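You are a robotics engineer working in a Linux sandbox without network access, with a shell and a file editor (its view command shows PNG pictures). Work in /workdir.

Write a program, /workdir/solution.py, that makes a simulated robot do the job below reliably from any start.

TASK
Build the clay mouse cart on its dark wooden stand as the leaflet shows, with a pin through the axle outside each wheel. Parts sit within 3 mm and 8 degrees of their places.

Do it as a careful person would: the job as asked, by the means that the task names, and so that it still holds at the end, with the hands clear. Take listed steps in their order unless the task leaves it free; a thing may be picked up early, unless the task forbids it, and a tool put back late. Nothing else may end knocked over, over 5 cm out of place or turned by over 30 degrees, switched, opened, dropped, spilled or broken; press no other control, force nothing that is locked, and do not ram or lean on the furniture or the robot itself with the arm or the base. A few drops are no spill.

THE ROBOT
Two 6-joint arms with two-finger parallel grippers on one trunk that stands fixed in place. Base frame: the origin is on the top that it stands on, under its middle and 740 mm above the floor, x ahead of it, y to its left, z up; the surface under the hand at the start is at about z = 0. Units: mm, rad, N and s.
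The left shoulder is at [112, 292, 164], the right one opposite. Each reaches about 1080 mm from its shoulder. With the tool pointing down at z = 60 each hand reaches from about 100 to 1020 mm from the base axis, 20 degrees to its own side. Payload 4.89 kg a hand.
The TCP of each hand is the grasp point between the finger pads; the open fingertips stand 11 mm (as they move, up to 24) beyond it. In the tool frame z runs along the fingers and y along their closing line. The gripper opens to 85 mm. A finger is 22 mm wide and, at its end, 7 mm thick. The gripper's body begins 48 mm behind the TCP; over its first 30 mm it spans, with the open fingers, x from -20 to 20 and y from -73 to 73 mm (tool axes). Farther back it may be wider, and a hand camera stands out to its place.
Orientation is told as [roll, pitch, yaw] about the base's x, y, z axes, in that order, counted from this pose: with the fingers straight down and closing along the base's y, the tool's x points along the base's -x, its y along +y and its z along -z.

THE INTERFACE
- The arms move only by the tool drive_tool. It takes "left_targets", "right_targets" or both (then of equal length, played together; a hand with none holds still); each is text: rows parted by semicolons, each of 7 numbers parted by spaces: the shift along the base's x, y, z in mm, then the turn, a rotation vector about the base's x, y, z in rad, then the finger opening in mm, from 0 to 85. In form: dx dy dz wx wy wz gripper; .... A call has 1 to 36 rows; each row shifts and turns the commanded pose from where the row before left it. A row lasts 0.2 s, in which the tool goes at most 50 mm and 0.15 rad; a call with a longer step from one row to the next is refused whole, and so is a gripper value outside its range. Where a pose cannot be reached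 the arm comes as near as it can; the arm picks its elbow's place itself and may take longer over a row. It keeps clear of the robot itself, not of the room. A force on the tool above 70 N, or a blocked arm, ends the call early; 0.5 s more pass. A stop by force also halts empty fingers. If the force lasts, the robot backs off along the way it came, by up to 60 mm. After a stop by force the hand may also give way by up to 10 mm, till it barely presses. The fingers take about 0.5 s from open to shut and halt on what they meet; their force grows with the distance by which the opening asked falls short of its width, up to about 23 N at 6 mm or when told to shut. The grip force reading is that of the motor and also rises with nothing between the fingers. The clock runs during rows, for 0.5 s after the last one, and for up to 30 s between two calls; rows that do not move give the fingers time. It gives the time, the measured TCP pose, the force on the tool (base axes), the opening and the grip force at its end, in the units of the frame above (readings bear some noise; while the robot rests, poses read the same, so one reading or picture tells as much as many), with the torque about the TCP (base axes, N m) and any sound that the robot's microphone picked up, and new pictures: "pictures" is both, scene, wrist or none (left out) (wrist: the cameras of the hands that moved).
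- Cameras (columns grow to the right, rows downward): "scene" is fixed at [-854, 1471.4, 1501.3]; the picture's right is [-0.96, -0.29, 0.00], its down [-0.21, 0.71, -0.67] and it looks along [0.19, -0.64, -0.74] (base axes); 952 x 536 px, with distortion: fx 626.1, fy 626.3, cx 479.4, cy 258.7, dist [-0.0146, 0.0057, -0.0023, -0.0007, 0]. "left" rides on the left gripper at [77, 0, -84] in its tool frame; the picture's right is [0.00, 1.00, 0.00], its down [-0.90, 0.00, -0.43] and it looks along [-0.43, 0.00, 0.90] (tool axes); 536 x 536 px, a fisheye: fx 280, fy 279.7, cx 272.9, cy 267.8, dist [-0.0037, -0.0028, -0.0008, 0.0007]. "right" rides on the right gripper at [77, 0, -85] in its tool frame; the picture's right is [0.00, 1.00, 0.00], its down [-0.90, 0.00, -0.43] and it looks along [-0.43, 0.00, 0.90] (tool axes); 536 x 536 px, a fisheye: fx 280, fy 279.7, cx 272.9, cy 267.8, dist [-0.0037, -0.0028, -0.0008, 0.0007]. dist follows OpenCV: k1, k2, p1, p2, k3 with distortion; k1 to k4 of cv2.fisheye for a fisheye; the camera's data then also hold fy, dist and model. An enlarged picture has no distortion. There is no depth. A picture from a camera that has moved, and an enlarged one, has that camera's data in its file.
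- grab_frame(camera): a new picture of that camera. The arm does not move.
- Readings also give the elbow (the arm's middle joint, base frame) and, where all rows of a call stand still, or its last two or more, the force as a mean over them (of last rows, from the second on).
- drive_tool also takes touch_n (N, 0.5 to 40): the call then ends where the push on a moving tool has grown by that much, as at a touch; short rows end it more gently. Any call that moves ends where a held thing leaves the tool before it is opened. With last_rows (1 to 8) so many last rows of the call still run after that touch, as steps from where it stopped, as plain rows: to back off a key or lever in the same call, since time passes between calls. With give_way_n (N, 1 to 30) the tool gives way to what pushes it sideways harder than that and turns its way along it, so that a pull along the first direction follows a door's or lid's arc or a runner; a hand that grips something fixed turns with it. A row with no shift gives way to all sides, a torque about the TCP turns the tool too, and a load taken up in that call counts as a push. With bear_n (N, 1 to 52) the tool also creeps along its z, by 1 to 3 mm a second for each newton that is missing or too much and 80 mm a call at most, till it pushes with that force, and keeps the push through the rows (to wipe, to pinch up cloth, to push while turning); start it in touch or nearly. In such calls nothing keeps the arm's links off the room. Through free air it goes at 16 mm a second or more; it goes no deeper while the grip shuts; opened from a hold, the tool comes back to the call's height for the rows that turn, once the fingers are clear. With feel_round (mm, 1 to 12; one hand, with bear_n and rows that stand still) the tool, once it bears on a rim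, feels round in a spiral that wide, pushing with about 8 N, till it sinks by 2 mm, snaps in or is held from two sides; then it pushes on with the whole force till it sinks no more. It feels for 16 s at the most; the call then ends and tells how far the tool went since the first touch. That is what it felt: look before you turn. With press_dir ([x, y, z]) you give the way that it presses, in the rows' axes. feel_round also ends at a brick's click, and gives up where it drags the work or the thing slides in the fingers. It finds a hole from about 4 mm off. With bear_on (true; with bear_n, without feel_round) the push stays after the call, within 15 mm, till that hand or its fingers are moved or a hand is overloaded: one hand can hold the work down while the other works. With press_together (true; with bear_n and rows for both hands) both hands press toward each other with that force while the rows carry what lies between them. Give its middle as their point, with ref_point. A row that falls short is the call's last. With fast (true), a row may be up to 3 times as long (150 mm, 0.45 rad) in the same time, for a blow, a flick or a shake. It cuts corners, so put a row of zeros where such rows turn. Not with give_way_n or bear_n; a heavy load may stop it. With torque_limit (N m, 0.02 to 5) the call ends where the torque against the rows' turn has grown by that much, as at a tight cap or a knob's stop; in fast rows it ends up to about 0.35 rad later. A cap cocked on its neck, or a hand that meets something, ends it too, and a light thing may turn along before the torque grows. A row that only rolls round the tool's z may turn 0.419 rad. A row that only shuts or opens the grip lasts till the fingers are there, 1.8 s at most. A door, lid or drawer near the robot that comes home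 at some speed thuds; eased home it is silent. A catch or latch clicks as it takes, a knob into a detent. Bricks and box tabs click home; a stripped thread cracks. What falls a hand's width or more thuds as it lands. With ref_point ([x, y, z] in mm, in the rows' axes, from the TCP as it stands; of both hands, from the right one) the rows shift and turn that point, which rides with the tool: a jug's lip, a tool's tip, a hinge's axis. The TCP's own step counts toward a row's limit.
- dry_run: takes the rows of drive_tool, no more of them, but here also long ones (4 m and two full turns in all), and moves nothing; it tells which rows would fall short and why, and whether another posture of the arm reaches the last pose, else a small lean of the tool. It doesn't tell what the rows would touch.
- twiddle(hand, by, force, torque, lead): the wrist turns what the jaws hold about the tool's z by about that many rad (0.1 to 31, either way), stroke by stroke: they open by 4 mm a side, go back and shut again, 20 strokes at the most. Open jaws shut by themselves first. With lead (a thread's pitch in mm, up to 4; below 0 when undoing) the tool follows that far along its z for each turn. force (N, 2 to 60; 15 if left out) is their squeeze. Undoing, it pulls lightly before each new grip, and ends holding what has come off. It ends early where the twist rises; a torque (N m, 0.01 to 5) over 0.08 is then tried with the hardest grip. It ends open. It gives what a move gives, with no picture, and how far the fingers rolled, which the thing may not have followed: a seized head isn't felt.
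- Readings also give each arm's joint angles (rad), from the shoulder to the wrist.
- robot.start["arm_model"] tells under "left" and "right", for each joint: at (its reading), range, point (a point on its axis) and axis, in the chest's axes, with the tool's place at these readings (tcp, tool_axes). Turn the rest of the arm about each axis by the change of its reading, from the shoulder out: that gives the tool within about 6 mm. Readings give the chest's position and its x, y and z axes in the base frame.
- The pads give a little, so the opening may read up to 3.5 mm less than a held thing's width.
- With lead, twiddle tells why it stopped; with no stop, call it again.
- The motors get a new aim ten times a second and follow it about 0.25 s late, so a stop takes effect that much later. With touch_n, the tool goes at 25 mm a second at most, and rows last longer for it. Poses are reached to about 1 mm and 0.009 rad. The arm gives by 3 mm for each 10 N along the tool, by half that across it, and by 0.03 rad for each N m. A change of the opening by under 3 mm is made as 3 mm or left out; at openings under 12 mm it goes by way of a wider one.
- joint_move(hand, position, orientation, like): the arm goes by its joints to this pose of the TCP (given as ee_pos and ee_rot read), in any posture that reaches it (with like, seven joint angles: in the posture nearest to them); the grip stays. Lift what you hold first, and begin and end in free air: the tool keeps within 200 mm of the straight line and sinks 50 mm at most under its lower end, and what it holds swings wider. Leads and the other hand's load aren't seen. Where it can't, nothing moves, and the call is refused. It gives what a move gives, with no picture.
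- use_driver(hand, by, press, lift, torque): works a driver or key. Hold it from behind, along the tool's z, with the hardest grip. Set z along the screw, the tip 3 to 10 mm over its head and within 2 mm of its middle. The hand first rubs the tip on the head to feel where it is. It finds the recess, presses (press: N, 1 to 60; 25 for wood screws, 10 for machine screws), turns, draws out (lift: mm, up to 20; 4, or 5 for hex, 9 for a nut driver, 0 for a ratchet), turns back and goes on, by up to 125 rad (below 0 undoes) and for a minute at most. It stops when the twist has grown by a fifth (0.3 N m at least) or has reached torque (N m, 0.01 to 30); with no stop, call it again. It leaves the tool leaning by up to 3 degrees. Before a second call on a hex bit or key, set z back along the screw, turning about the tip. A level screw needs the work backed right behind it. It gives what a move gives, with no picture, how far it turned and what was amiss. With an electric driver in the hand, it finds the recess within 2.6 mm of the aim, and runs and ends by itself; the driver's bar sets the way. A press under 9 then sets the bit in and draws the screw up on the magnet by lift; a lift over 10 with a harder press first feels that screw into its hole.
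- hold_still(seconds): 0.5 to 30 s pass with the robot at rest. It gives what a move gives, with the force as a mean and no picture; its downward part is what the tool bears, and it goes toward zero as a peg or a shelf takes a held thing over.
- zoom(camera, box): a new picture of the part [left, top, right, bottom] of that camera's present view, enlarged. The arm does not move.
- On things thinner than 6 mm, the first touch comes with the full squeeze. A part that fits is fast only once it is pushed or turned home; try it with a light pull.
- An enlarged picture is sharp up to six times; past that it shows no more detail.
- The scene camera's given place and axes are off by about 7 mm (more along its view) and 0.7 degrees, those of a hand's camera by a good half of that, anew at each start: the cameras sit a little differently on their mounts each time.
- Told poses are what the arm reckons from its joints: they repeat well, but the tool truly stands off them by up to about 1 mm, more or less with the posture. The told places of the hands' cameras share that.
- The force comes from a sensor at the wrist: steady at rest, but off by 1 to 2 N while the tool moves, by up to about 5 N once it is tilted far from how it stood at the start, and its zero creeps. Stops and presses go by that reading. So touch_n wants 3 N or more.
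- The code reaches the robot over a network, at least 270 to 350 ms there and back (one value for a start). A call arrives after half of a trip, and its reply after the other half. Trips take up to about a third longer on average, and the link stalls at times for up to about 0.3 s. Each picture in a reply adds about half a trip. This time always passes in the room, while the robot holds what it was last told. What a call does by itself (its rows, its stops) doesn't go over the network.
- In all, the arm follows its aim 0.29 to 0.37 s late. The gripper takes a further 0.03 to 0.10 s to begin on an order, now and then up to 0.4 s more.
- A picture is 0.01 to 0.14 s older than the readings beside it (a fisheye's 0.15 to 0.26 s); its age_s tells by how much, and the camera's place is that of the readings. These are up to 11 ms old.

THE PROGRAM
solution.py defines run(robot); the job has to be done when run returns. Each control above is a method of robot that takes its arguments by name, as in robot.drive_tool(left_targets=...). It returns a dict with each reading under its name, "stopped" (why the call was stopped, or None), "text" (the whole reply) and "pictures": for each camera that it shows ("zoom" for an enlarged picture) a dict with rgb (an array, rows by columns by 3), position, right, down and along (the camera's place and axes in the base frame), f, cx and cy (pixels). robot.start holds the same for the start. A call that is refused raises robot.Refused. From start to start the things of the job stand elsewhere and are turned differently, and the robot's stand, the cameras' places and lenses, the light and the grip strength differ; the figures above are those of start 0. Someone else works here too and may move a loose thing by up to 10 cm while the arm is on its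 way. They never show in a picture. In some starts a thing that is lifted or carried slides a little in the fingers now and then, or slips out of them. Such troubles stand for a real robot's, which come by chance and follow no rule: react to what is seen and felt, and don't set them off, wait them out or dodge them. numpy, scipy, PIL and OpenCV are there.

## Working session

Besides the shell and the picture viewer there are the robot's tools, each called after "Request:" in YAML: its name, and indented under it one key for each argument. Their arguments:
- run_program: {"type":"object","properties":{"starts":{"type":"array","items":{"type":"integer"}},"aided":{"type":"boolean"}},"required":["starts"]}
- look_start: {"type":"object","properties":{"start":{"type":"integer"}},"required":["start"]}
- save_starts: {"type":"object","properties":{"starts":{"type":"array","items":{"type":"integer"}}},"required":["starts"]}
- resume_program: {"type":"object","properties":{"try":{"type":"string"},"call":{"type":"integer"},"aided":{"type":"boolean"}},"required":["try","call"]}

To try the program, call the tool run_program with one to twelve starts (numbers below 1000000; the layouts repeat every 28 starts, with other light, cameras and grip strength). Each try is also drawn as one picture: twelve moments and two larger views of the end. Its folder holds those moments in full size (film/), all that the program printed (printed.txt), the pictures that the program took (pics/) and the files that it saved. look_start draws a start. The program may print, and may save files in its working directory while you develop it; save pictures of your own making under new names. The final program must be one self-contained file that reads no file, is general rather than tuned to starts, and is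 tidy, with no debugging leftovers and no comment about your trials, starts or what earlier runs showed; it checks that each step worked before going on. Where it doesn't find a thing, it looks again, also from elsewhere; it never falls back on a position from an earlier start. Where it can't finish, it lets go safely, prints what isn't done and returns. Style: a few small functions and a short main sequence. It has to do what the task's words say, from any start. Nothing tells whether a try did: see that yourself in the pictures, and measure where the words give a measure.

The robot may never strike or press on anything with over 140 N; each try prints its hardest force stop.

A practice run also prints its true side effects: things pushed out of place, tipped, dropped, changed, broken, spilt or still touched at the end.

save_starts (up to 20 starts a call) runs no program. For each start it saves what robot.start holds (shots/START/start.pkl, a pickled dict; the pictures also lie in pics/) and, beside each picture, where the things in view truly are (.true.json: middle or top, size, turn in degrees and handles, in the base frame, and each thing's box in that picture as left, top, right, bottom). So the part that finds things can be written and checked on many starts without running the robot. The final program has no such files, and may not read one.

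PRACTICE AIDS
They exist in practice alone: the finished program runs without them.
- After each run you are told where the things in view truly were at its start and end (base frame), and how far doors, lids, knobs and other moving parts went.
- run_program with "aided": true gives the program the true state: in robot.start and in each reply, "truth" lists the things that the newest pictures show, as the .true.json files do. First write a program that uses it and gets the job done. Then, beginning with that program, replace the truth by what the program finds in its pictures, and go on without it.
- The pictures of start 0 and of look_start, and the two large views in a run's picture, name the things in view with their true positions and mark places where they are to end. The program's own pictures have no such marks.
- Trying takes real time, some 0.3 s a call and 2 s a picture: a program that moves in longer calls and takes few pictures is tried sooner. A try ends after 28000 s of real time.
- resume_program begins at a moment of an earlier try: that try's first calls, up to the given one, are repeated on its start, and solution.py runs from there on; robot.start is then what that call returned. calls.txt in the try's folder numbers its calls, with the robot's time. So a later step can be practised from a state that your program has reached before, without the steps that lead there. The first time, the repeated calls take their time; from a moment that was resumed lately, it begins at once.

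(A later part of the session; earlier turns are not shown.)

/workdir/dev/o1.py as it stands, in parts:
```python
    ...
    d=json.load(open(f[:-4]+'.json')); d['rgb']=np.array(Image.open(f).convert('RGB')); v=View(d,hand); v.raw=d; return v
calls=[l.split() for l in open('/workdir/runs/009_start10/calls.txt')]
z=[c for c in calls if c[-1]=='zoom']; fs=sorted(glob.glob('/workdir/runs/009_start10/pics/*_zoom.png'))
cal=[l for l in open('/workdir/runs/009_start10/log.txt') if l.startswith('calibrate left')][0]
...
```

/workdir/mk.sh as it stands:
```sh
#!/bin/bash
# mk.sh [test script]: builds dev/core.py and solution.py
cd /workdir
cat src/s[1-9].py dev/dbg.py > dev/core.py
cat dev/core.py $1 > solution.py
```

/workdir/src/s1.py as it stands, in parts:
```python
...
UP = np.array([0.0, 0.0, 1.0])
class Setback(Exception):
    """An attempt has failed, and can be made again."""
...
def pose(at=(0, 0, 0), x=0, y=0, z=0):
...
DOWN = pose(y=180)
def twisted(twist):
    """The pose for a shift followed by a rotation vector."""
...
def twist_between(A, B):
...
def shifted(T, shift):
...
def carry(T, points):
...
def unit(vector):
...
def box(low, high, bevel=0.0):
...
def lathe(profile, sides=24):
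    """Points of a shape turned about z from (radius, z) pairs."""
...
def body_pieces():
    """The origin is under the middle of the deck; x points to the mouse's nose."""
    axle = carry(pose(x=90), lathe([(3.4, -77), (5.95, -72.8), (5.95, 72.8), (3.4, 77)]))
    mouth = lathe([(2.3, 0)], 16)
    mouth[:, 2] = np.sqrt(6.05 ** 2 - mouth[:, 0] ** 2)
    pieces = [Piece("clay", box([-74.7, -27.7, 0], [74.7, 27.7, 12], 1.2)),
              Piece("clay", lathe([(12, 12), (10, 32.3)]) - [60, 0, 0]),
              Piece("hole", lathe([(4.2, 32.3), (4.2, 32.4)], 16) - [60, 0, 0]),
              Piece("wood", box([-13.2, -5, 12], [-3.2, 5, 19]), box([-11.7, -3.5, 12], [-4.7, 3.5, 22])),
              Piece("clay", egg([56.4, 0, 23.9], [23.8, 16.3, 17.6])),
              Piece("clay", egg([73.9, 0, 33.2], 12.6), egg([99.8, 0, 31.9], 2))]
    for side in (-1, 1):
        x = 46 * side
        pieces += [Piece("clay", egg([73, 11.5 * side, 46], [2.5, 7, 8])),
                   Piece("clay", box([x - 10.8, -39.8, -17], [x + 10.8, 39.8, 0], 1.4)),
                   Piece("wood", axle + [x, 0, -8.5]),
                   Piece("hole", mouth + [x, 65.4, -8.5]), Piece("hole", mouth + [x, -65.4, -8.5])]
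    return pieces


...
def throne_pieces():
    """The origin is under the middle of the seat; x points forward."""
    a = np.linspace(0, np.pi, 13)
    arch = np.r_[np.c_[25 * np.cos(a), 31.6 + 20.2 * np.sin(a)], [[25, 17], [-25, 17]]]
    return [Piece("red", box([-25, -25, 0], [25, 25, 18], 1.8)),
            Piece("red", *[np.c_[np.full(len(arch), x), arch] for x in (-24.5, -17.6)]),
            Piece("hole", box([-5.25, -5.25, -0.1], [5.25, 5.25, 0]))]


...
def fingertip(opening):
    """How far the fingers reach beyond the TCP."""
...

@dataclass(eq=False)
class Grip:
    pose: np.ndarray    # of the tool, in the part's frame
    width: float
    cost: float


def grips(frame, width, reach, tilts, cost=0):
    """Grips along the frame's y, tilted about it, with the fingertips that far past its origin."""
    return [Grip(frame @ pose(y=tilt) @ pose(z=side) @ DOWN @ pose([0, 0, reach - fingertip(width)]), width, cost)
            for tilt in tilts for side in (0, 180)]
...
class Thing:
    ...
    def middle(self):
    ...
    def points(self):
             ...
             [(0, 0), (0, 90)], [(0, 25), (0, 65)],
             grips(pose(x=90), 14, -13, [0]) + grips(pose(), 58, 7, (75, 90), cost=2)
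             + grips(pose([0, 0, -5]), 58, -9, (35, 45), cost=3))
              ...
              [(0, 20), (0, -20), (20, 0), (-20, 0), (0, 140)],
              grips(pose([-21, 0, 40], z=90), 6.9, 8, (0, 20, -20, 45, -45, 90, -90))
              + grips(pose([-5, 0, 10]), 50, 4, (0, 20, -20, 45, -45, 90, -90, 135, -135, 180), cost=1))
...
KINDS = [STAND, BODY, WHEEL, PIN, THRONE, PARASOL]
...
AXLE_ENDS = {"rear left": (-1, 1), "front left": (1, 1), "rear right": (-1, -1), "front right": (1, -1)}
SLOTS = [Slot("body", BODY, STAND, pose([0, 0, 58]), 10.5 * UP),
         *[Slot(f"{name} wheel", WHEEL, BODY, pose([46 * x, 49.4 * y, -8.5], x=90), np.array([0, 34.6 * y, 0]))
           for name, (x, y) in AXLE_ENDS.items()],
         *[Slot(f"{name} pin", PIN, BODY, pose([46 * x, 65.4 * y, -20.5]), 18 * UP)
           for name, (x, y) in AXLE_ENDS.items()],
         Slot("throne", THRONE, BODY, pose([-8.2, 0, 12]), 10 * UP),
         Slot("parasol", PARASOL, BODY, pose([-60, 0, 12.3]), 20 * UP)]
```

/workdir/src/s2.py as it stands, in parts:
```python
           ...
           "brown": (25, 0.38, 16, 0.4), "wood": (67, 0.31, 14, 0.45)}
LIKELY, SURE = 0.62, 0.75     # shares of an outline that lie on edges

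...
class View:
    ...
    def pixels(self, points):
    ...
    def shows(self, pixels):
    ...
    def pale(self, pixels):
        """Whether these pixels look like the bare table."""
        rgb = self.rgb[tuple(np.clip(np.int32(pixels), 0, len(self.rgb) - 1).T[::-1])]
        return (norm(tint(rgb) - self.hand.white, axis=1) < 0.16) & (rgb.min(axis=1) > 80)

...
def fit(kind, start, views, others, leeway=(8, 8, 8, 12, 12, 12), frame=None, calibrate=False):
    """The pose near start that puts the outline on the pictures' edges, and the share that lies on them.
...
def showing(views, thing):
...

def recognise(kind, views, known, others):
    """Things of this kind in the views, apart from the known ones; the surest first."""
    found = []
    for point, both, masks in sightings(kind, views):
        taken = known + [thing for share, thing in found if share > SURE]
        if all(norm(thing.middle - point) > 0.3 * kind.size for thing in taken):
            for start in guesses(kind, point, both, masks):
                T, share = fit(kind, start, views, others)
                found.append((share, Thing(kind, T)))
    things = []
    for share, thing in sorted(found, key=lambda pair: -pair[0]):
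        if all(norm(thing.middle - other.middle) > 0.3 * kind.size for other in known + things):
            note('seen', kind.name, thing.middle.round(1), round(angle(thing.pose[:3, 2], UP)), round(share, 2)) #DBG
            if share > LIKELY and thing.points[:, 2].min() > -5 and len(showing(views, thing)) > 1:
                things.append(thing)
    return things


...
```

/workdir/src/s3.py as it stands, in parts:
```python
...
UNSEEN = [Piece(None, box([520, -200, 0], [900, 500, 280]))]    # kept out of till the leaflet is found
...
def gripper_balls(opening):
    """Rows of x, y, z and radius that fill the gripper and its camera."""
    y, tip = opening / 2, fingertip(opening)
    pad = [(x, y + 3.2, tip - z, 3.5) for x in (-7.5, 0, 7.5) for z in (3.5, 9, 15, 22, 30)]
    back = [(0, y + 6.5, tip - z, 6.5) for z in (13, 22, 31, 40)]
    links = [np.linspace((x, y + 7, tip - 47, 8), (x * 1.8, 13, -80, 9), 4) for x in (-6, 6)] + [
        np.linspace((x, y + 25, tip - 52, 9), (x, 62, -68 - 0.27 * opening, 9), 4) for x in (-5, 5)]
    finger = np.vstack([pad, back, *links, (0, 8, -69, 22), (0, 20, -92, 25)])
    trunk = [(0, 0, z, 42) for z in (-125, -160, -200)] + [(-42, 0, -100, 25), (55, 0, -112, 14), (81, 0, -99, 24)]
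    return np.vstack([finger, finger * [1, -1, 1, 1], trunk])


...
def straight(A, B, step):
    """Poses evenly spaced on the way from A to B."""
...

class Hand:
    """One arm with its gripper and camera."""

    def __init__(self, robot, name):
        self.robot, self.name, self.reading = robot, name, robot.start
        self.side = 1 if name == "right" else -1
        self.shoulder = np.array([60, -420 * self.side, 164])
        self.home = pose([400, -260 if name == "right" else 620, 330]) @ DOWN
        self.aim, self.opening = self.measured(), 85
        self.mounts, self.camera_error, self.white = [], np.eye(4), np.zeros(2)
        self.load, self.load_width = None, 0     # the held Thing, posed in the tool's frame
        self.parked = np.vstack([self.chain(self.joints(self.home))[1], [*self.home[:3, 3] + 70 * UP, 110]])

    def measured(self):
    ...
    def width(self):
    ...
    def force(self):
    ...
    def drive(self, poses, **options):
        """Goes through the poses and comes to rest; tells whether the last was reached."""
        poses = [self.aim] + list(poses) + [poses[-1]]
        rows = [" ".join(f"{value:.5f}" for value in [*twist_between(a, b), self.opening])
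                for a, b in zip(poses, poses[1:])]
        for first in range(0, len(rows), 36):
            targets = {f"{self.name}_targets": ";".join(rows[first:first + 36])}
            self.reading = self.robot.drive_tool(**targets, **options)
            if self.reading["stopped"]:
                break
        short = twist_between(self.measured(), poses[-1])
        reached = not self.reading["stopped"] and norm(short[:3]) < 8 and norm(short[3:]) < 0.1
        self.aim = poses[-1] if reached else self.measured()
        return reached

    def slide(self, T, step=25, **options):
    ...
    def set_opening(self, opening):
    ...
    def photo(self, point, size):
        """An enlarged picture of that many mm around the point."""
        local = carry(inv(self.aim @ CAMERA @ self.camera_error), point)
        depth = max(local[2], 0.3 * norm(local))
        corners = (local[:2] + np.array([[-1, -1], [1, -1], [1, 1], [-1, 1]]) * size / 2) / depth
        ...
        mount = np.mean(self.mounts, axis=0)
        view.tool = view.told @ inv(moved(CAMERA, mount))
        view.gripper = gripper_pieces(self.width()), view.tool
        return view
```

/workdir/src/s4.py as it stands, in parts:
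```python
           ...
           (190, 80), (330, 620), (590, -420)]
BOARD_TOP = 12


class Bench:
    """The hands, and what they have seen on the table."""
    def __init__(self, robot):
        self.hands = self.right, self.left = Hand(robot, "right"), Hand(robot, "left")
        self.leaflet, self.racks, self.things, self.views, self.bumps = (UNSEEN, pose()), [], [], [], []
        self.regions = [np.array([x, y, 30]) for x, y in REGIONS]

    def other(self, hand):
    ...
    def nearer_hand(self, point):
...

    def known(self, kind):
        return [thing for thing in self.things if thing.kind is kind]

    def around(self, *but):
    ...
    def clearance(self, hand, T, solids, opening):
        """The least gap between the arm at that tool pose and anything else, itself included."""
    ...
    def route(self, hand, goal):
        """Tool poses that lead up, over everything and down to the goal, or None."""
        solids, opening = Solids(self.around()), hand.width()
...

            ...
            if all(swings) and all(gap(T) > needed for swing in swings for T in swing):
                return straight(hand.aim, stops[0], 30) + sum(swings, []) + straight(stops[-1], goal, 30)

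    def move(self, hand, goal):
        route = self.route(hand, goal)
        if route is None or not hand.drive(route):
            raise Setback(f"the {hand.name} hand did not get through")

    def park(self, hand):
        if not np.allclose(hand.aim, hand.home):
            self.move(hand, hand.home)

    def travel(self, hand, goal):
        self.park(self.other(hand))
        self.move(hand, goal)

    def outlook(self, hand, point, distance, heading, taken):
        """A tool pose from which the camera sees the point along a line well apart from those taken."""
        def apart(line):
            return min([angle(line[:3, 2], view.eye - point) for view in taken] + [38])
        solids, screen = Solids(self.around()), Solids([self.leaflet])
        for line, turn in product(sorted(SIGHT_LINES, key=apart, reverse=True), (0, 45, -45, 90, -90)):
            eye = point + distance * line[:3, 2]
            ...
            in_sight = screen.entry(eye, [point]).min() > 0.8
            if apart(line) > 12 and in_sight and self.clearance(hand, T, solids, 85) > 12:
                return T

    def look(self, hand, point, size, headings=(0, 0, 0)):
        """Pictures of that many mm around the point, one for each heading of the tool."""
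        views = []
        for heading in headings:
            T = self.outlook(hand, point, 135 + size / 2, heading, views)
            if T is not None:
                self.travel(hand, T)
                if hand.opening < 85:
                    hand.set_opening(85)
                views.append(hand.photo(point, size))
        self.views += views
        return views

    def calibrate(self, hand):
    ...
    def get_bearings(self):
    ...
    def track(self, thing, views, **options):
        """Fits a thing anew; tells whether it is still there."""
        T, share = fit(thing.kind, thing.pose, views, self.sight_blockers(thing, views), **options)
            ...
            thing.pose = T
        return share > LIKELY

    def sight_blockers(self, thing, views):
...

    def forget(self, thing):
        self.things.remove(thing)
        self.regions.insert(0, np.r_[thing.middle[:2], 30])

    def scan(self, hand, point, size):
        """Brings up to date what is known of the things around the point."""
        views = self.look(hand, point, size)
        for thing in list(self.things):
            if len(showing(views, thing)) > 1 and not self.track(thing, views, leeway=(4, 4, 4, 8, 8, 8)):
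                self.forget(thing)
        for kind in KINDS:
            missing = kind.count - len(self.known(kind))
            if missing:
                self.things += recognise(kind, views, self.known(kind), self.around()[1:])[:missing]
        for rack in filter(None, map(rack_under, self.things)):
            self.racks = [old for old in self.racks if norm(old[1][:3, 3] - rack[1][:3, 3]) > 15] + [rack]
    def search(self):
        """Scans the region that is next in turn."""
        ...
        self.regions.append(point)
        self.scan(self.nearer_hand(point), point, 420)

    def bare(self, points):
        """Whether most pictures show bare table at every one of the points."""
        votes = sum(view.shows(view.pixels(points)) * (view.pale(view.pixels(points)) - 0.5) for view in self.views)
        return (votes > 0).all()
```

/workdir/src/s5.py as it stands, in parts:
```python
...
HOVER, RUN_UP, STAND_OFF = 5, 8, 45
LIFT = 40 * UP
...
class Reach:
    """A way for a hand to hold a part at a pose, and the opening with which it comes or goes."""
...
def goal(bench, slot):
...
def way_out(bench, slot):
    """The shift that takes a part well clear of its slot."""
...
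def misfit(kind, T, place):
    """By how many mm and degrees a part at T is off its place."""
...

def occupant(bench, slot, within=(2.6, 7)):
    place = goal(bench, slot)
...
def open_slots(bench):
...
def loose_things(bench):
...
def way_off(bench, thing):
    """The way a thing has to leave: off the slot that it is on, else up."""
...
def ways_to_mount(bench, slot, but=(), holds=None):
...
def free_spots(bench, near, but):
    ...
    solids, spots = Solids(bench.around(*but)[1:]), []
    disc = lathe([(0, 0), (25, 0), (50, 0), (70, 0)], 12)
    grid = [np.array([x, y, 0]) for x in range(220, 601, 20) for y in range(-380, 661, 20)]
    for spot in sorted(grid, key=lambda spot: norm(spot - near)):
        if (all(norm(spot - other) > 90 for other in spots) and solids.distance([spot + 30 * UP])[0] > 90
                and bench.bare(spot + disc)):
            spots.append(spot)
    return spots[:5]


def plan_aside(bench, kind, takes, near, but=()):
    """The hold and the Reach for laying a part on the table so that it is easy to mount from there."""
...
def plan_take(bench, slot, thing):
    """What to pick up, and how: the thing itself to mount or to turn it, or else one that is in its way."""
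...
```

```bash
cd /workdir && python - <<'E'
def sub(f,*pairs):
    s=open(f).read()
    for a,b in pairs:
        assert s.count(a)==1,(f,a,s.count(a))
        s=s.replace(a,b)
    open(f,'w').write(s)
sub('src/s1.py',
 ('box([-13.2, -5, 12], [-3.2, 5, 19]), box([-11.7, -3.5, 12], [-4.7, 3.5, 22])','box([-13, -5, 12], [-3, 5, 20.5]), box([-11.4, -3.4, 12], [-4.6, 3.4, 24])'),
 ('for x in (-24.5, -17.6)','for x in (-24.7, -17.3)'),
 ('grips(pose(x=90), 14, -13, [0])','grips(pose(x=90), 14, -17, [0])'),
 ('z=90), 6.9, 8,','z=90), 8, 8,'),
 ('pose([0, 0, 58]), 10.5 * UP','pose([0, 0, 59]), 10 * UP'),
 ('pose([-8.2, 0, 12]), 10 * UP','pose([-8, 0, 12]), 12 * UP'))
s=open('src/s1.py').read().replace('55.4','56'); open('src/s1.py','w').write(s)
sub('src/s2.py',('LIKELY, SURE = 0.62, 0.75 ','FAINT, LIKELY, SURE = 0.42, 0.62, 0.75 '),('(rgb.min(axis=1) > 80)','(rgb.min(axis=1) > 65)'))
sub('src/s3.py',
 ("    back = [(0, y + 6.5, tip - z, 6.5) for z in (13, 22, 31, 40)]\n","    back = [(0, y + 6.5, tip - z, 6.5) for z in (13, 22, 31, 40)] + [(x, y + 10, tip - 9.5, 3.5) for x in (-4, 4)]\n"),
 ("""        short = twist_between(self.measured(), poses[-1])
        reached = not self.reading["stopped"] and norm(short[:3]) < 8 and norm(short[3:]) < 0.1
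        self.aim = poses[-1] if reached else self.measured()
        return reached
""","""        self.pose = self.measured()
        return not self.reading["stopped"] and self.is_at(poses[-1])

    def is_at(self, T):
        short = twist_between(self.pose, T)
        return norm(short[:3]) < 8 and norm(short[3:]) < 0.1
"""),
 ("        view.tool = view.told @","        self.pose = view.tool = view.told @"),
 ("        self.load, self.load_width = None, 0     # the held Thing, posed in the tool's frame\n","        self.load = None\n"))
for f in ('s3','s4','s5','s6'):
    s=open(f'src/{f}.py').read().replace('.aim','.pose'); open(f'src/{f}.py','w').write(s)
sub('src/s3.py',("class Hand:\n",'''@dataclass(eq=False)
class Load(Thing):
    """A part between the fingers; its pose is in the tool's frame."""
    width: float
    origin: np.ndarray      # where it was picked up
    tries: int = 0


class Hand:
'''))
sub('src/s4.py',
 ("BOARD_TOP = 12\n","TABLE = np.array([[x, y, 0] for x in range(140, 701, 10) for y in range(-460, 741, 10)])\nBOARD_TOP = 12\n"),
 ("""self.leaflet, self.racks, self.things, self.views, self.bumps = (UNSEEN, pose()), [], [], [], []
""","""self.leaflet, self.racks, self.things, self.bumps = (UNSEEN, pose()), [], [], []
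        self.bare = np.zeros(len(TABLE))    # by how many pictures each point is bare table
"""),
 ("""    def known(self, kind):""","""    def free_hand(self, point):
        hand = self.nearer_hand(point)
        return self.other(hand) if hand.load else hand

    def known(self, kind):"""),
 ('''"""Tool poses that lead up, over everything and down to the goal, or None."""''','''"""Tool poses that lead up and over everything, and those from there down to the goal; or None."""'''),
 ("sum(swings, []) + straight(stops[-1], goal, 30)","sum(swings, []), straight(stops[-1], goal, 30)"),
 ("""    def move(self, hand, goal):
        route = self.route(hand, goal)
        if route is None or not hand.drive(route):
            raise Setback(f"the {hand.name} hand did not get through")

    def park(self, hand):
        if not np.allclose(hand.pose, hand.home):
            self.move(hand, hand.home)

    def travel(self, hand, goal):
        self.park(self.other(hand))
        self.move(hand, goal)
""","""    def follow(self, hand, route):
        if route is None:
            raise Setback(f"there is no way for the {hand.name} hand")
        over, down = route
        if not (hand.drive(over) and (np.allclose(over[-1], down[-1], atol=0.01) or hand.drive(down, touch_n=10))):
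            raise Setback(f"the {hand.name} hand did not get through")

    def park(self, hand):
        if not hand.is_at(hand.home):
            self.follow(hand, self.route(hand, hand.home))

    def travel(self, hand, goal):
        self.park(self.other(hand))
        self.follow(hand, self.route(hand, goal))
"""),
 ('''"""A tool pose from which the camera sees the point along a line well apart from those taken."""''','''"""A route to where the camera sees the point along a line well apart from those taken, or None."""'''),
 ("""            if apart(line) > 12 and in_sight and self.clearance(hand, T, solids, 85) > 12:
                return T
""","""            if apart(line) > 12 and in_sight and self.clearance(hand, T, solids, 85) > 12:
                route = self.route(hand, T)
                if route:
                    return route
"""),
 ("""        views = []
        for heading in headings:
            T = self.outlook(hand, point, 135 + size / 2, heading, views)
            if T is not None:
                self.travel(hand, T)
                if hand.opening < 85:
                    hand.set_opening(85)
                views.append(hand.photo(point, size))
        self.views += views
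        return views
""","""        views = []
        self.park(self.other(hand))
        for heading in headings:
            route = self.outlook(hand, point, 135 + size / 2, heading, views)
            if route:
                self.follow(hand, route)
                if hand.opening < 85:
                    hand.set_opening(85)
                views.append(hand.photo(point, size))
        return views
"""),
 ('''        """Fits a thing anew; tells whether it is still there."""''','''        """Fits a thing anew; returns how much of its outline shows."""'''),
 ("        return share > LIKELY\n","        return share\n"),
 ("""    def forget(self, thing):
        self.things.remove(thing)
        self.regions.insert(0, np.r_[thing.middle[:2], 30])
""","""    def search_next(self, point):
        self.regions.insert(0, np.r_[point[:2], 30])
"""),
 ("""        for thing in list(self.things):
            if len(showing(views, thing)) > 1 and not self.track(thing, views, leeway=(4, 4, 4, 8, 8, 8)):
                self.forget(thing)
        for kind in KINDS:
            missing = kind.count - len(self.known(kind))
            if missing:
                self.things += recognise(kind, views, self.known(kind), self.around()[1:])[:missing]
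""","""        for view in views:
            self.bare += view.shows(view.pixels(TABLE)) * np.where(view.pale(view.pixels(TABLE)), 1, -1)
        shares = {thing: self.track(thing, views, leeway=(4, 4, 4, 8, 8, 8))
                  for thing in self.things if len(showing(views, thing)) > 1}
        doubted = [thing for thing in shares if shares[thing] <= LIKELY]
        self.things = [thing for thing in self.things if thing not in doubted]
        for kind in KINDS:
            missing = kind.count - len(self.known(kind))
            if missing:
                self.things += recognise(kind, views, self.known(kind), self.around()[1:])[:missing]
        for thing in doubted:
            alike = self.known(thing.kind)
            if len(alike) < thing.kind.count and all(apart(thing, other) for other in alike):
                if shares[thing] > FAINT:
                    self.things.append(thing)
                else:
                    self.search_next(thing.middle)
"""),
 ("self.scan(self.nearer_hand(point), point, 420)","self.scan(self.free_hand(point), point, 420)"),
 ('''

    def bare(self, points):
        """Whether most pictures show bare table at every one of the points."""
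        votes = sum(view.shows(view.pixels(points)) * (view.pale(view.pixels(points)) - 0.5) for view in self.views)
        return (votes > 0).all()
''','\n'))
s=open('src/s4.py').read().replace('def apart(line)','def novelty(line)').replace('key=apart','key=novelty').replace('apart(line)','novelty(line)'); open('src/s4.py','w').write(s)
sub('src/s2.py',('def recognise(','def apart(thing, other):\n    return norm(thing.middle - other.middle) > 0.3 * thing.kind.size\n\n\ndef recognise('),
 ("if all(norm(thing.middle - other.middle) > 0.3 * kind.size for other in known + things):","if all(apart(thing, other) for other in known + things):"))
sub('src/s5.py',
 ("within=(2.6, 7)","within=(4, 10)"),
 ("""    disc = lathe([(0, 0), (25, 0), (50, 0), (70, 0)], 12)
    grid = [np.array([x, y, 0]) for x in range(220, 601, 20) for y in range(-380, 661, 20)]
    for spot in sorted(grid, key=lambda spot: norm(spot - near)):
        if (all(norm(spot - other) > 90 for other in spots) and solids.distance([spot + 30 * UP])[0] > 90
                and bench.bare(spot + disc)):
            spots.append(spot)
    return spots[:5]
""","""    inner = TABLE[(abs(TABLE[:, :2] - [410, 140]) < [200, 530]).all(axis=1)]
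    for spot in sorted(inner[solids.distance(inner + 30 * UP) > 90], key=lambda spot: norm(spot - near)):
        if all(norm(spot - other) > 90 for other in spots) and (bench.bare[norm(TABLE - spot, axis=1) < 70] > 0).all():
            spots.append(spot)
    return spots[:5]
"""))
E
cat > src/s6.py <<'E'


# ---------------------------------------------------------------------------- handling

TRIES_PER_SLOT, TRIES_PER_HOLD = 10, 3


def fetch(bench, slot):
    """The nearest loose part for the slot, freshly seen."""
    for _ in range(len(bench.regions) + 2):
        parts = [thing for thing in loose_things(bench) if thing.kind is slot.kind]
        if not parts:
            bench.search()
            continue
        part = min(parts, key=lambda thing: norm(thing.middle - goal(bench, slot)[:3, 3]))
        bench.scan(bench.nearer_hand(part.middle), part.middle, 190 + 0.6 * part.kind.size)
        if part in loose_things(bench):
            return part
    raise Setback(f"no {slot.kind.name} is in sight")


def confirm(bench, hand, thing):
    """Makes sure that the thing is still where it was seen."""
    view, before = hand.photo(thing.middle, 20 + 1.1 * thing.kind.size), thing.middle
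    if bench.track(thing, [view], leeway=(1.5, 1.5, 0.6, 1.5, 1.5, 2)) < LIKELY or norm(thing.middle - before) > 4:
        raise Setback(f"the {thing.kind.name} has moved")


def has_lost_load(hand):
    return hand.load is not None and not -4 < hand.width() - hand.load.width < 8


def gauge_load(bench, hand, view):
    """Measures how the part lies between the fingers, where it may have slid."""
    load = hand.load
    if has_lost_load(hand):
        raise Setback(f"the {load.kind.name} has slipped out")
    pads = view.tool @ pose([0, 0, fingertip(load.width) - 7])
    (firm, firm_share), (slid, slid_share) = (
        fit(load.kind, view.tool @ load.grasped, [view], bench.around()[1:], leeway, pads)
        for leeway in ((1.5, 0.4, 0.4, 1, 1.5, 1), (3, 0.6, 12, 1.5, 15, 1.5)))
    for T, share in ((firm, firm_share), (slid, slid_share)): note('  load', euler(inv(pads) @ T @ inv(load.grasped) @ inv(view.tool) @ pads), round(share, 2), hand.width()) #DBG
    if max(firm_share, slid_share) < FAINT:
        raise Setback(f"the {load.kind.name} does not show in the hand")
    load.pose = inv(view.tool) @ firm
    if slid_share > firm_share + 0.08 or misfit(load.kind, firm, view.tool @ load.grasped)[0] > 2:
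        load.pose = load.grasped = inv(view.tool) @ slid


def pick(bench, thing, take):
    hand, grip, way = take.hand, take.grip, way_off(bench, thing)
    tool = inv(thing.pose) @ take.pose @ grip.pose
    note('pick', thing.kind.name, hand.name, euler(take.pose @ grip.pose @ DOWN), grip.width, take.opening, hand.reading['time']) #DBG
    hand.set_opening(take.opening)
    bench.travel(hand, thing.pose @ tool @ pose([0, 0, -STAND_OFF]))
    confirm(bench, hand, thing)
    if not hand.slide(thing.pose @ tool, step=5, touch_n=5):
        bench.bumps.append(take.pose @ grip.pose)
        raise Setback(f"the fingers met something at the {thing.kind.name}")
    confirm(bench, hand, thing)
    hand.set_opening(0)
    note('  width', hand.width(), hand.force()) #DBG
    if not -4 < hand.width() - grip.width < 3:
        hand.set_opening(take.opening)
        bench.bumps.append(take.pose @ grip.pose)
        raise Setback(f"the fingers did not close on the {thing.kind.name}")
    off = twist_between(pose(), inv(hand.pose) @ thing.pose @ tool)
    grasped = twisted(off * [1, 0, 1, 0, 1, 0]) @ inv(tool)
    hand.load = Load(thing.kind, grasped, grasped, grip.width, thing.pose)
    bench.things.remove(thing)
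    if not hand.slide(shifted(hand.pose, way), step=5):
        raise Setback(f"the {thing.kind.name} did not come along")
    gauge_load(bench, hand, hand.photo(carry(hand.pose, hand.load.middle), 20 + 1.1 * thing.kind.size))
    return hand


def release(bench, hand, opening):
    """Lets go, draws back, and notes where the part has been left."""
    bench.things.append(Thing(hand.load.kind, hand.pose @ hand.load.pose))
    hand.set_opening(opening)
    hand.load = None
    hand.slide(hand.pose @ pose([0, 0, -STAND_OFF]), step=10)


class Fitting:
    """Puts a held part on its slot, guided by pictures that show both."""

    def __init__(self, bench, hand, slot, place):
        self.bench, self.hand, self.slot = bench, hand, slot
        self.base = bench.known(slot.base)[0]
        self.seen, self.seat = self.base.pose, inv(self.base.pose) @ place
        self.out, self.depth = unit(way_out(bench, slot)), norm(slot.way_out)

    def tool_at(self, distance):
        return shifted(self.base.pose @ self.seat, distance * self.out) @ inv(self.hand.load.pose)

    def miss(self, offset=0):
        """How far the part has still to go in, and how far it is off sideways."""
        shift = (self.hand.pose @ self.hand.load.pose - self.base.pose @ self.seat)[:3, 3] - offset
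        return shift @ self.out, norm(np.cross(shift, self.out))

    def gauge(self):
        slot, base = self.slot, self.base
        view = self.hand.photo(carry(base.pose, slot.pose[:3, 3] + slot.way_out), 45 + 0.9 * slot.kind.size)
        gauge_load(self.bench, self.hand, view)
        base.pose = self.seen
        if self.bench.track(base, [view], leeway=(1.5, 1.5, 0.4, 0.4, 0.4, 1)) < LIKELY:
            raise Setback(f"the {base.kind.name} has moved")
        note('  miss', np.array(self.miss()), self.hand.force(), self.hand.reading['stopped'] and 'STOP') #DBG

    def line_up(self, offset):
        """Brings the part before the slot, always from the same side, so that the joints' play doesn't count."""
        for _ in range(5):
            hover = shifted(self.tool_at(self.depth + HOVER), offset)
            start = shifted(hover, RUN_UP * self.out)
            if not self.hand.drive(straight(self.hand.pose, start, 5) + straight(start, hover, 3), touch_n=8):
                raise Setback(f"the {self.slot.kind.name} met something")
            self.gauge()
            if self.miss(offset)[1] < 0.4:
                return

    def push_home(self):
        """Enters by a few mm first, then goes all the way; tells whether the part is home."""
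        for distance in (self.depth - 4, 0, 0):
            way = (distance - self.miss()[0]) * self.out
            free = self.hand.slide(shifted(self.hand.pose, way), step=1.5, touch_n=5)
            self.gauge()
            left, aside = self.miss()
            if left < 1.2 or aside > 2 or not free:
                break
        return left < 2.5 and aside < 2

    def draw_out(self):
        if not has_lost_load(self.hand):
            self.hand.slide(shifted(self.hand.pose, (self.depth + HOVER - self.miss()[0]) * self.out), step=3)

    def put_on(self):
        self.bench.travel(self.hand, shifted(self.tool_at(self.depth + HOVER + RUN_UP), LIFT))
        self.gauge()
        for nudge in (0, 0, 1.2, -1.2):
            try:
                self.line_up(nudge * self.hand.pose[:3, 0])
                if self.push_home():
                    return
            except Setback:
                self.draw_out()
                raise
            self.draw_out()
        raise Setback(f"the {self.slot.name} would not go on")


def present_hold(hand):
    return hand, Grip(inv(hand.load.pose), hand.load.width, 0)


def lay_aside(bench, hand):
    """Lays the held part on a free spot of the table, or else back where it was."""
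    load, hold = hand.load, present_hold(hand)
    put = plan_aside(bench, load.kind, {hold: Reach(0, *hold, None, 0)}, hand.pose[:3, 3])[1]
    place, opening = (put.pose, put.opening) if put else (load.origin, load.width + 10)
    tool = place @ inv(load.pose)
    note('aside', put is not None, euler(place), euler(tool @ DOWN), hand.reading['time']) #DBG
    bench.travel(hand, shifted(tool, LIFT))
    gauge_load(bench, hand, hand.photo(carry(hand.pose, load.middle), 20 + 1.1 * load.kind.size))
    hand.slide(place @ inv(load.pose), step=2, touch_n=5)
    release(bench, hand, opening)
    bench.scan(hand, carry(place, load.kind.middle), 260)


def inspect(bench, hand):
    bench.scan(hand, goal(bench, SLOTS[0])[:3, 3] + 15 * UP, 250)


def advance(bench, slot):
    """Moves one part: into the slot if that can be done, else aside."""
    hand = next((hand for hand in bench.hands if hand.load), None)
    if hand:
        inspect(bench, bench.other(hand))
    else:
        hand = pick(bench, *plan_take(bench, slot, fetch(bench, slot)))
    hand.load.tries += 1
    hold = present_hold(hand)
    put = ways_to_mount(bench, slot, holds=[hold]).get(hold) if hand.load.kind is slot.kind else None
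    if put and hand.load.tries <= TRIES_PER_HOLD:
        note('mount', slot.name, euler(put.pose @ put.grip.pose @ DOWN), put.opening, round(put.cost, 1), hand.reading['time']) #DBG
        Fitting(bench, hand, slot, put.pose).put_on()
        release(bench, hand, put.opening)
        inspect(bench, hand)
    else:
        lay_aside(bench, hand)


def recover(bench):
    """Takes empty hands up from the table, and notes where a part has been lost."""
    for hand in bench.hands:
        if has_lost_load(hand):
            bench.search_next(hand.load.origin[:3, 3])
            bench.search_next(hand.pose[:3, 3])
            hand.load = None
        if hand.load is None and hand.pose[2, 3] < 150:
            hand.slide(hand.pose @ pose([0, 0, -STAND_OFF]), step=10)


def assemble(bench):
    """Fills the slots in the leaflet's order, till all are filled or one has had its tries."""
    tries = dict.fromkeys(SLOTS, 0)
    while open_slots(bench) and tries[open_slots(bench)[0]] < TRIES_PER_SLOT:
        slot = open_slots(bench)[0]
        tries[slot] += 1
        try:
            advance(bench, slot)
        except Setback as setback:
            note('SETBACK', setback, [(str(h.reading['stopped'])[:60], h.reading['time']) for h in bench.hands if 'stopped' in h.reading]) #DBG
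            recover(bench)


def run(robot):
    bench = Bench(robot)
    bench.get_bearings()
    assemble(bench)
    for hand in bench.hands:
        if hand.load:
            lay_aside(bench, hand)
        bench.park(hand)
    for slot in open_slots(bench):
        print(f"Not done: the {slot.name} is not in its place.")
    note('END', [slot.name for slot in open_slots(bench)]) #DBG
E
python - <<'E'
s=open('/workdir/src/s3.py').read()
s=s.replace('''    width: float
    origin: np.ndarray      # where it was picked up
''','''    grasped: np.ndarray     # its pose as the fingers closed, or since it last slid
    width: float
    origin: np.ndarray      # where it was picked up
''')
open('/workdir/src/s3.py','w').write(s)
E
cat > dev/dbg.py <<'E'


import pickle, sys as _sys
_log = open('log.txt', 'w')
def note(*a):
    with np.printoptions(precision=2, suppress=True, linewidth=200):
        print(*a, flush=True, file=_log)
def euler(T): return np.r_[T[:3,3],Rotation.from_matrix(T[:3,:3]).as_euler('xyz',degrees=True)].round(1)
def _strip(r): return dict(r, pictures={k: {a: b for a, b in v.items() if a != 'rgb'} for k, v in (r.get('pictures') or {}).items()})
class _Rec:
    def __init__(s, robot):
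        s.robot, s.start, s.Refused, s.f = robot, robot.start, robot.Refused, open('calls.pkl', 'wb')
        pickle.dump(('start', {}, _strip(robot.start)), s.f)
    def __getattr__(s, name):
        def call(**k):
            r = getattr(s.robot, name)(**k)
            pickle.dump((name, k, _strip(r)), s.f); s.f.flush()
            if r.get('stopped') and 'as much as was asked' not in r['stopped']: note('STOPPED', r['stopped'][:150], r['time'])
            return r
        return call
_run = run
def run(robot): _run(_Rec(robot))
E
./mk.sh; python -m pyflakes solution.py 2>&1 | head; grep -n "lv = " src/s4.py
```

```text
python3.13: No module named pyflakes
143:        self.lv = views #DBG
```

```bash
cd /workdir && python - <<'E'
s=open('src/s6.py').read()
a="""        slot, base = self.slot, self.base
        view = self.hand.photo(carry(base.pose, slot.pose[:3, 3] + slot.way_out), 45 + 0.9 * slot.kind.size)
        gauge_load(self.bench, self.hand, view)
"""
b="""        hand, slot, base = self.hand, self.slot, self.base
        mouth = carry(base.pose, slot.pose[:3, 3] + slot.way_out)
        view = hand.photo(mouth, 40 + 0.9 * slot.kind.size + norm((hand.pose @ hand.load.pose)[:3, 3] - mouth))
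        gauge_load(self.bench, hand, view)
"""
assert a in s
open('src/s6.py','w').write(s.replace(a,b))
s=open('src/s4.py').read().replace("        self.lv = views #DBG\n",""); open('src/s4.py','w').write(s)
E
cat > dev/replay.py <<'E'
"""replay.py RUN [module]: replays a recorded try offline; returns bench at the end of the record"""
import sys,glob,pickle,importlib.util,os,numpy as np
from PIL import Image
class End(BaseException): pass
class Replay:
    class Refused(Exception): pass
    def __init__(s,d,until=1e9):
        s.rec=[];f=open(d+'/calls.pkl','rb'); s.until=until
        while 1:
            try: s.rec.append(pickle.load(f))
            except EOFError: break
        s.start=s.rec[0][2]; s.i=0; s.pics=iter(sorted(glob.glob(d+'/pics/*_zoom.png'),key=lambda p:int(os.path.basename(p).split('_')[0])))
    def __getattr__(s,name):
        def call(**k):
            s.i+=1
            if s.i>=len(s.rec) or s.rec[s.i][2].get('time',0)>s.until: raise End()
            n,kk,r=s.rec[s.i]
            if n!=name: print('DIVERGED',s.i,n,name,r.get('time')); raise End()
            if n=='zoom': r['pictures']['zoom']['rgb']=np.array(Image.open(next(s.pics)).convert('RGB'))
            return r
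        return call
def module(path):
    sp=importlib.util.spec_from_file_location('sol',path); m=importlib.util.module_from_spec(sp); sys.modules['sol']=m; sp.loader.exec_module(m); return m
def replay(run,path=None,until=1e9,hook=None):
    d='/workdir/runs/'+run; os.chdir('/tmp'); m=module(path or d+'/solution.py'); box=[]
    init=m.Bench.__init__
    def spy(s,r): init(s,r); box.append(s)
    m.Bench.__init__=spy; m.views=[]; ph=m.Hand.photo
    def photo(s,*a): v=ph(s,*a); v.time=s.reading.get('time'); m.views.append(v); return v
    m.Hand.photo=photo
    if hook: hook(m)
    try: m._run(Replay(d,until))
    except End: pass
    except m.Setback as e: print('raised',e)
    return m,box[0]
E
cat > dev/sum.sh <<'E'
#!/bin/bash
for d in /workdir/runs/$1_start*; do echo "== $(basename $d) $(tail -1 $d/calls.txt | cut -d' ' -f2)s: $(grep -E '^(mount|aside|SETBACK|STOPPED|END)' $d/log.txt | sed -E 's/^mount (rear|front) (left|right) (.).*/\3/; s/^mount (....).*/\1/; s/^aside (.).*/ASIDE\1/; s/^SETBACK (.*) \[.*/[\1]/' | tr '\n' ' ' | cut -c1-${2:-700})"; done
E
chmod +x dev/sum.sh; ./mk.sh
```

```text
(no output)
```

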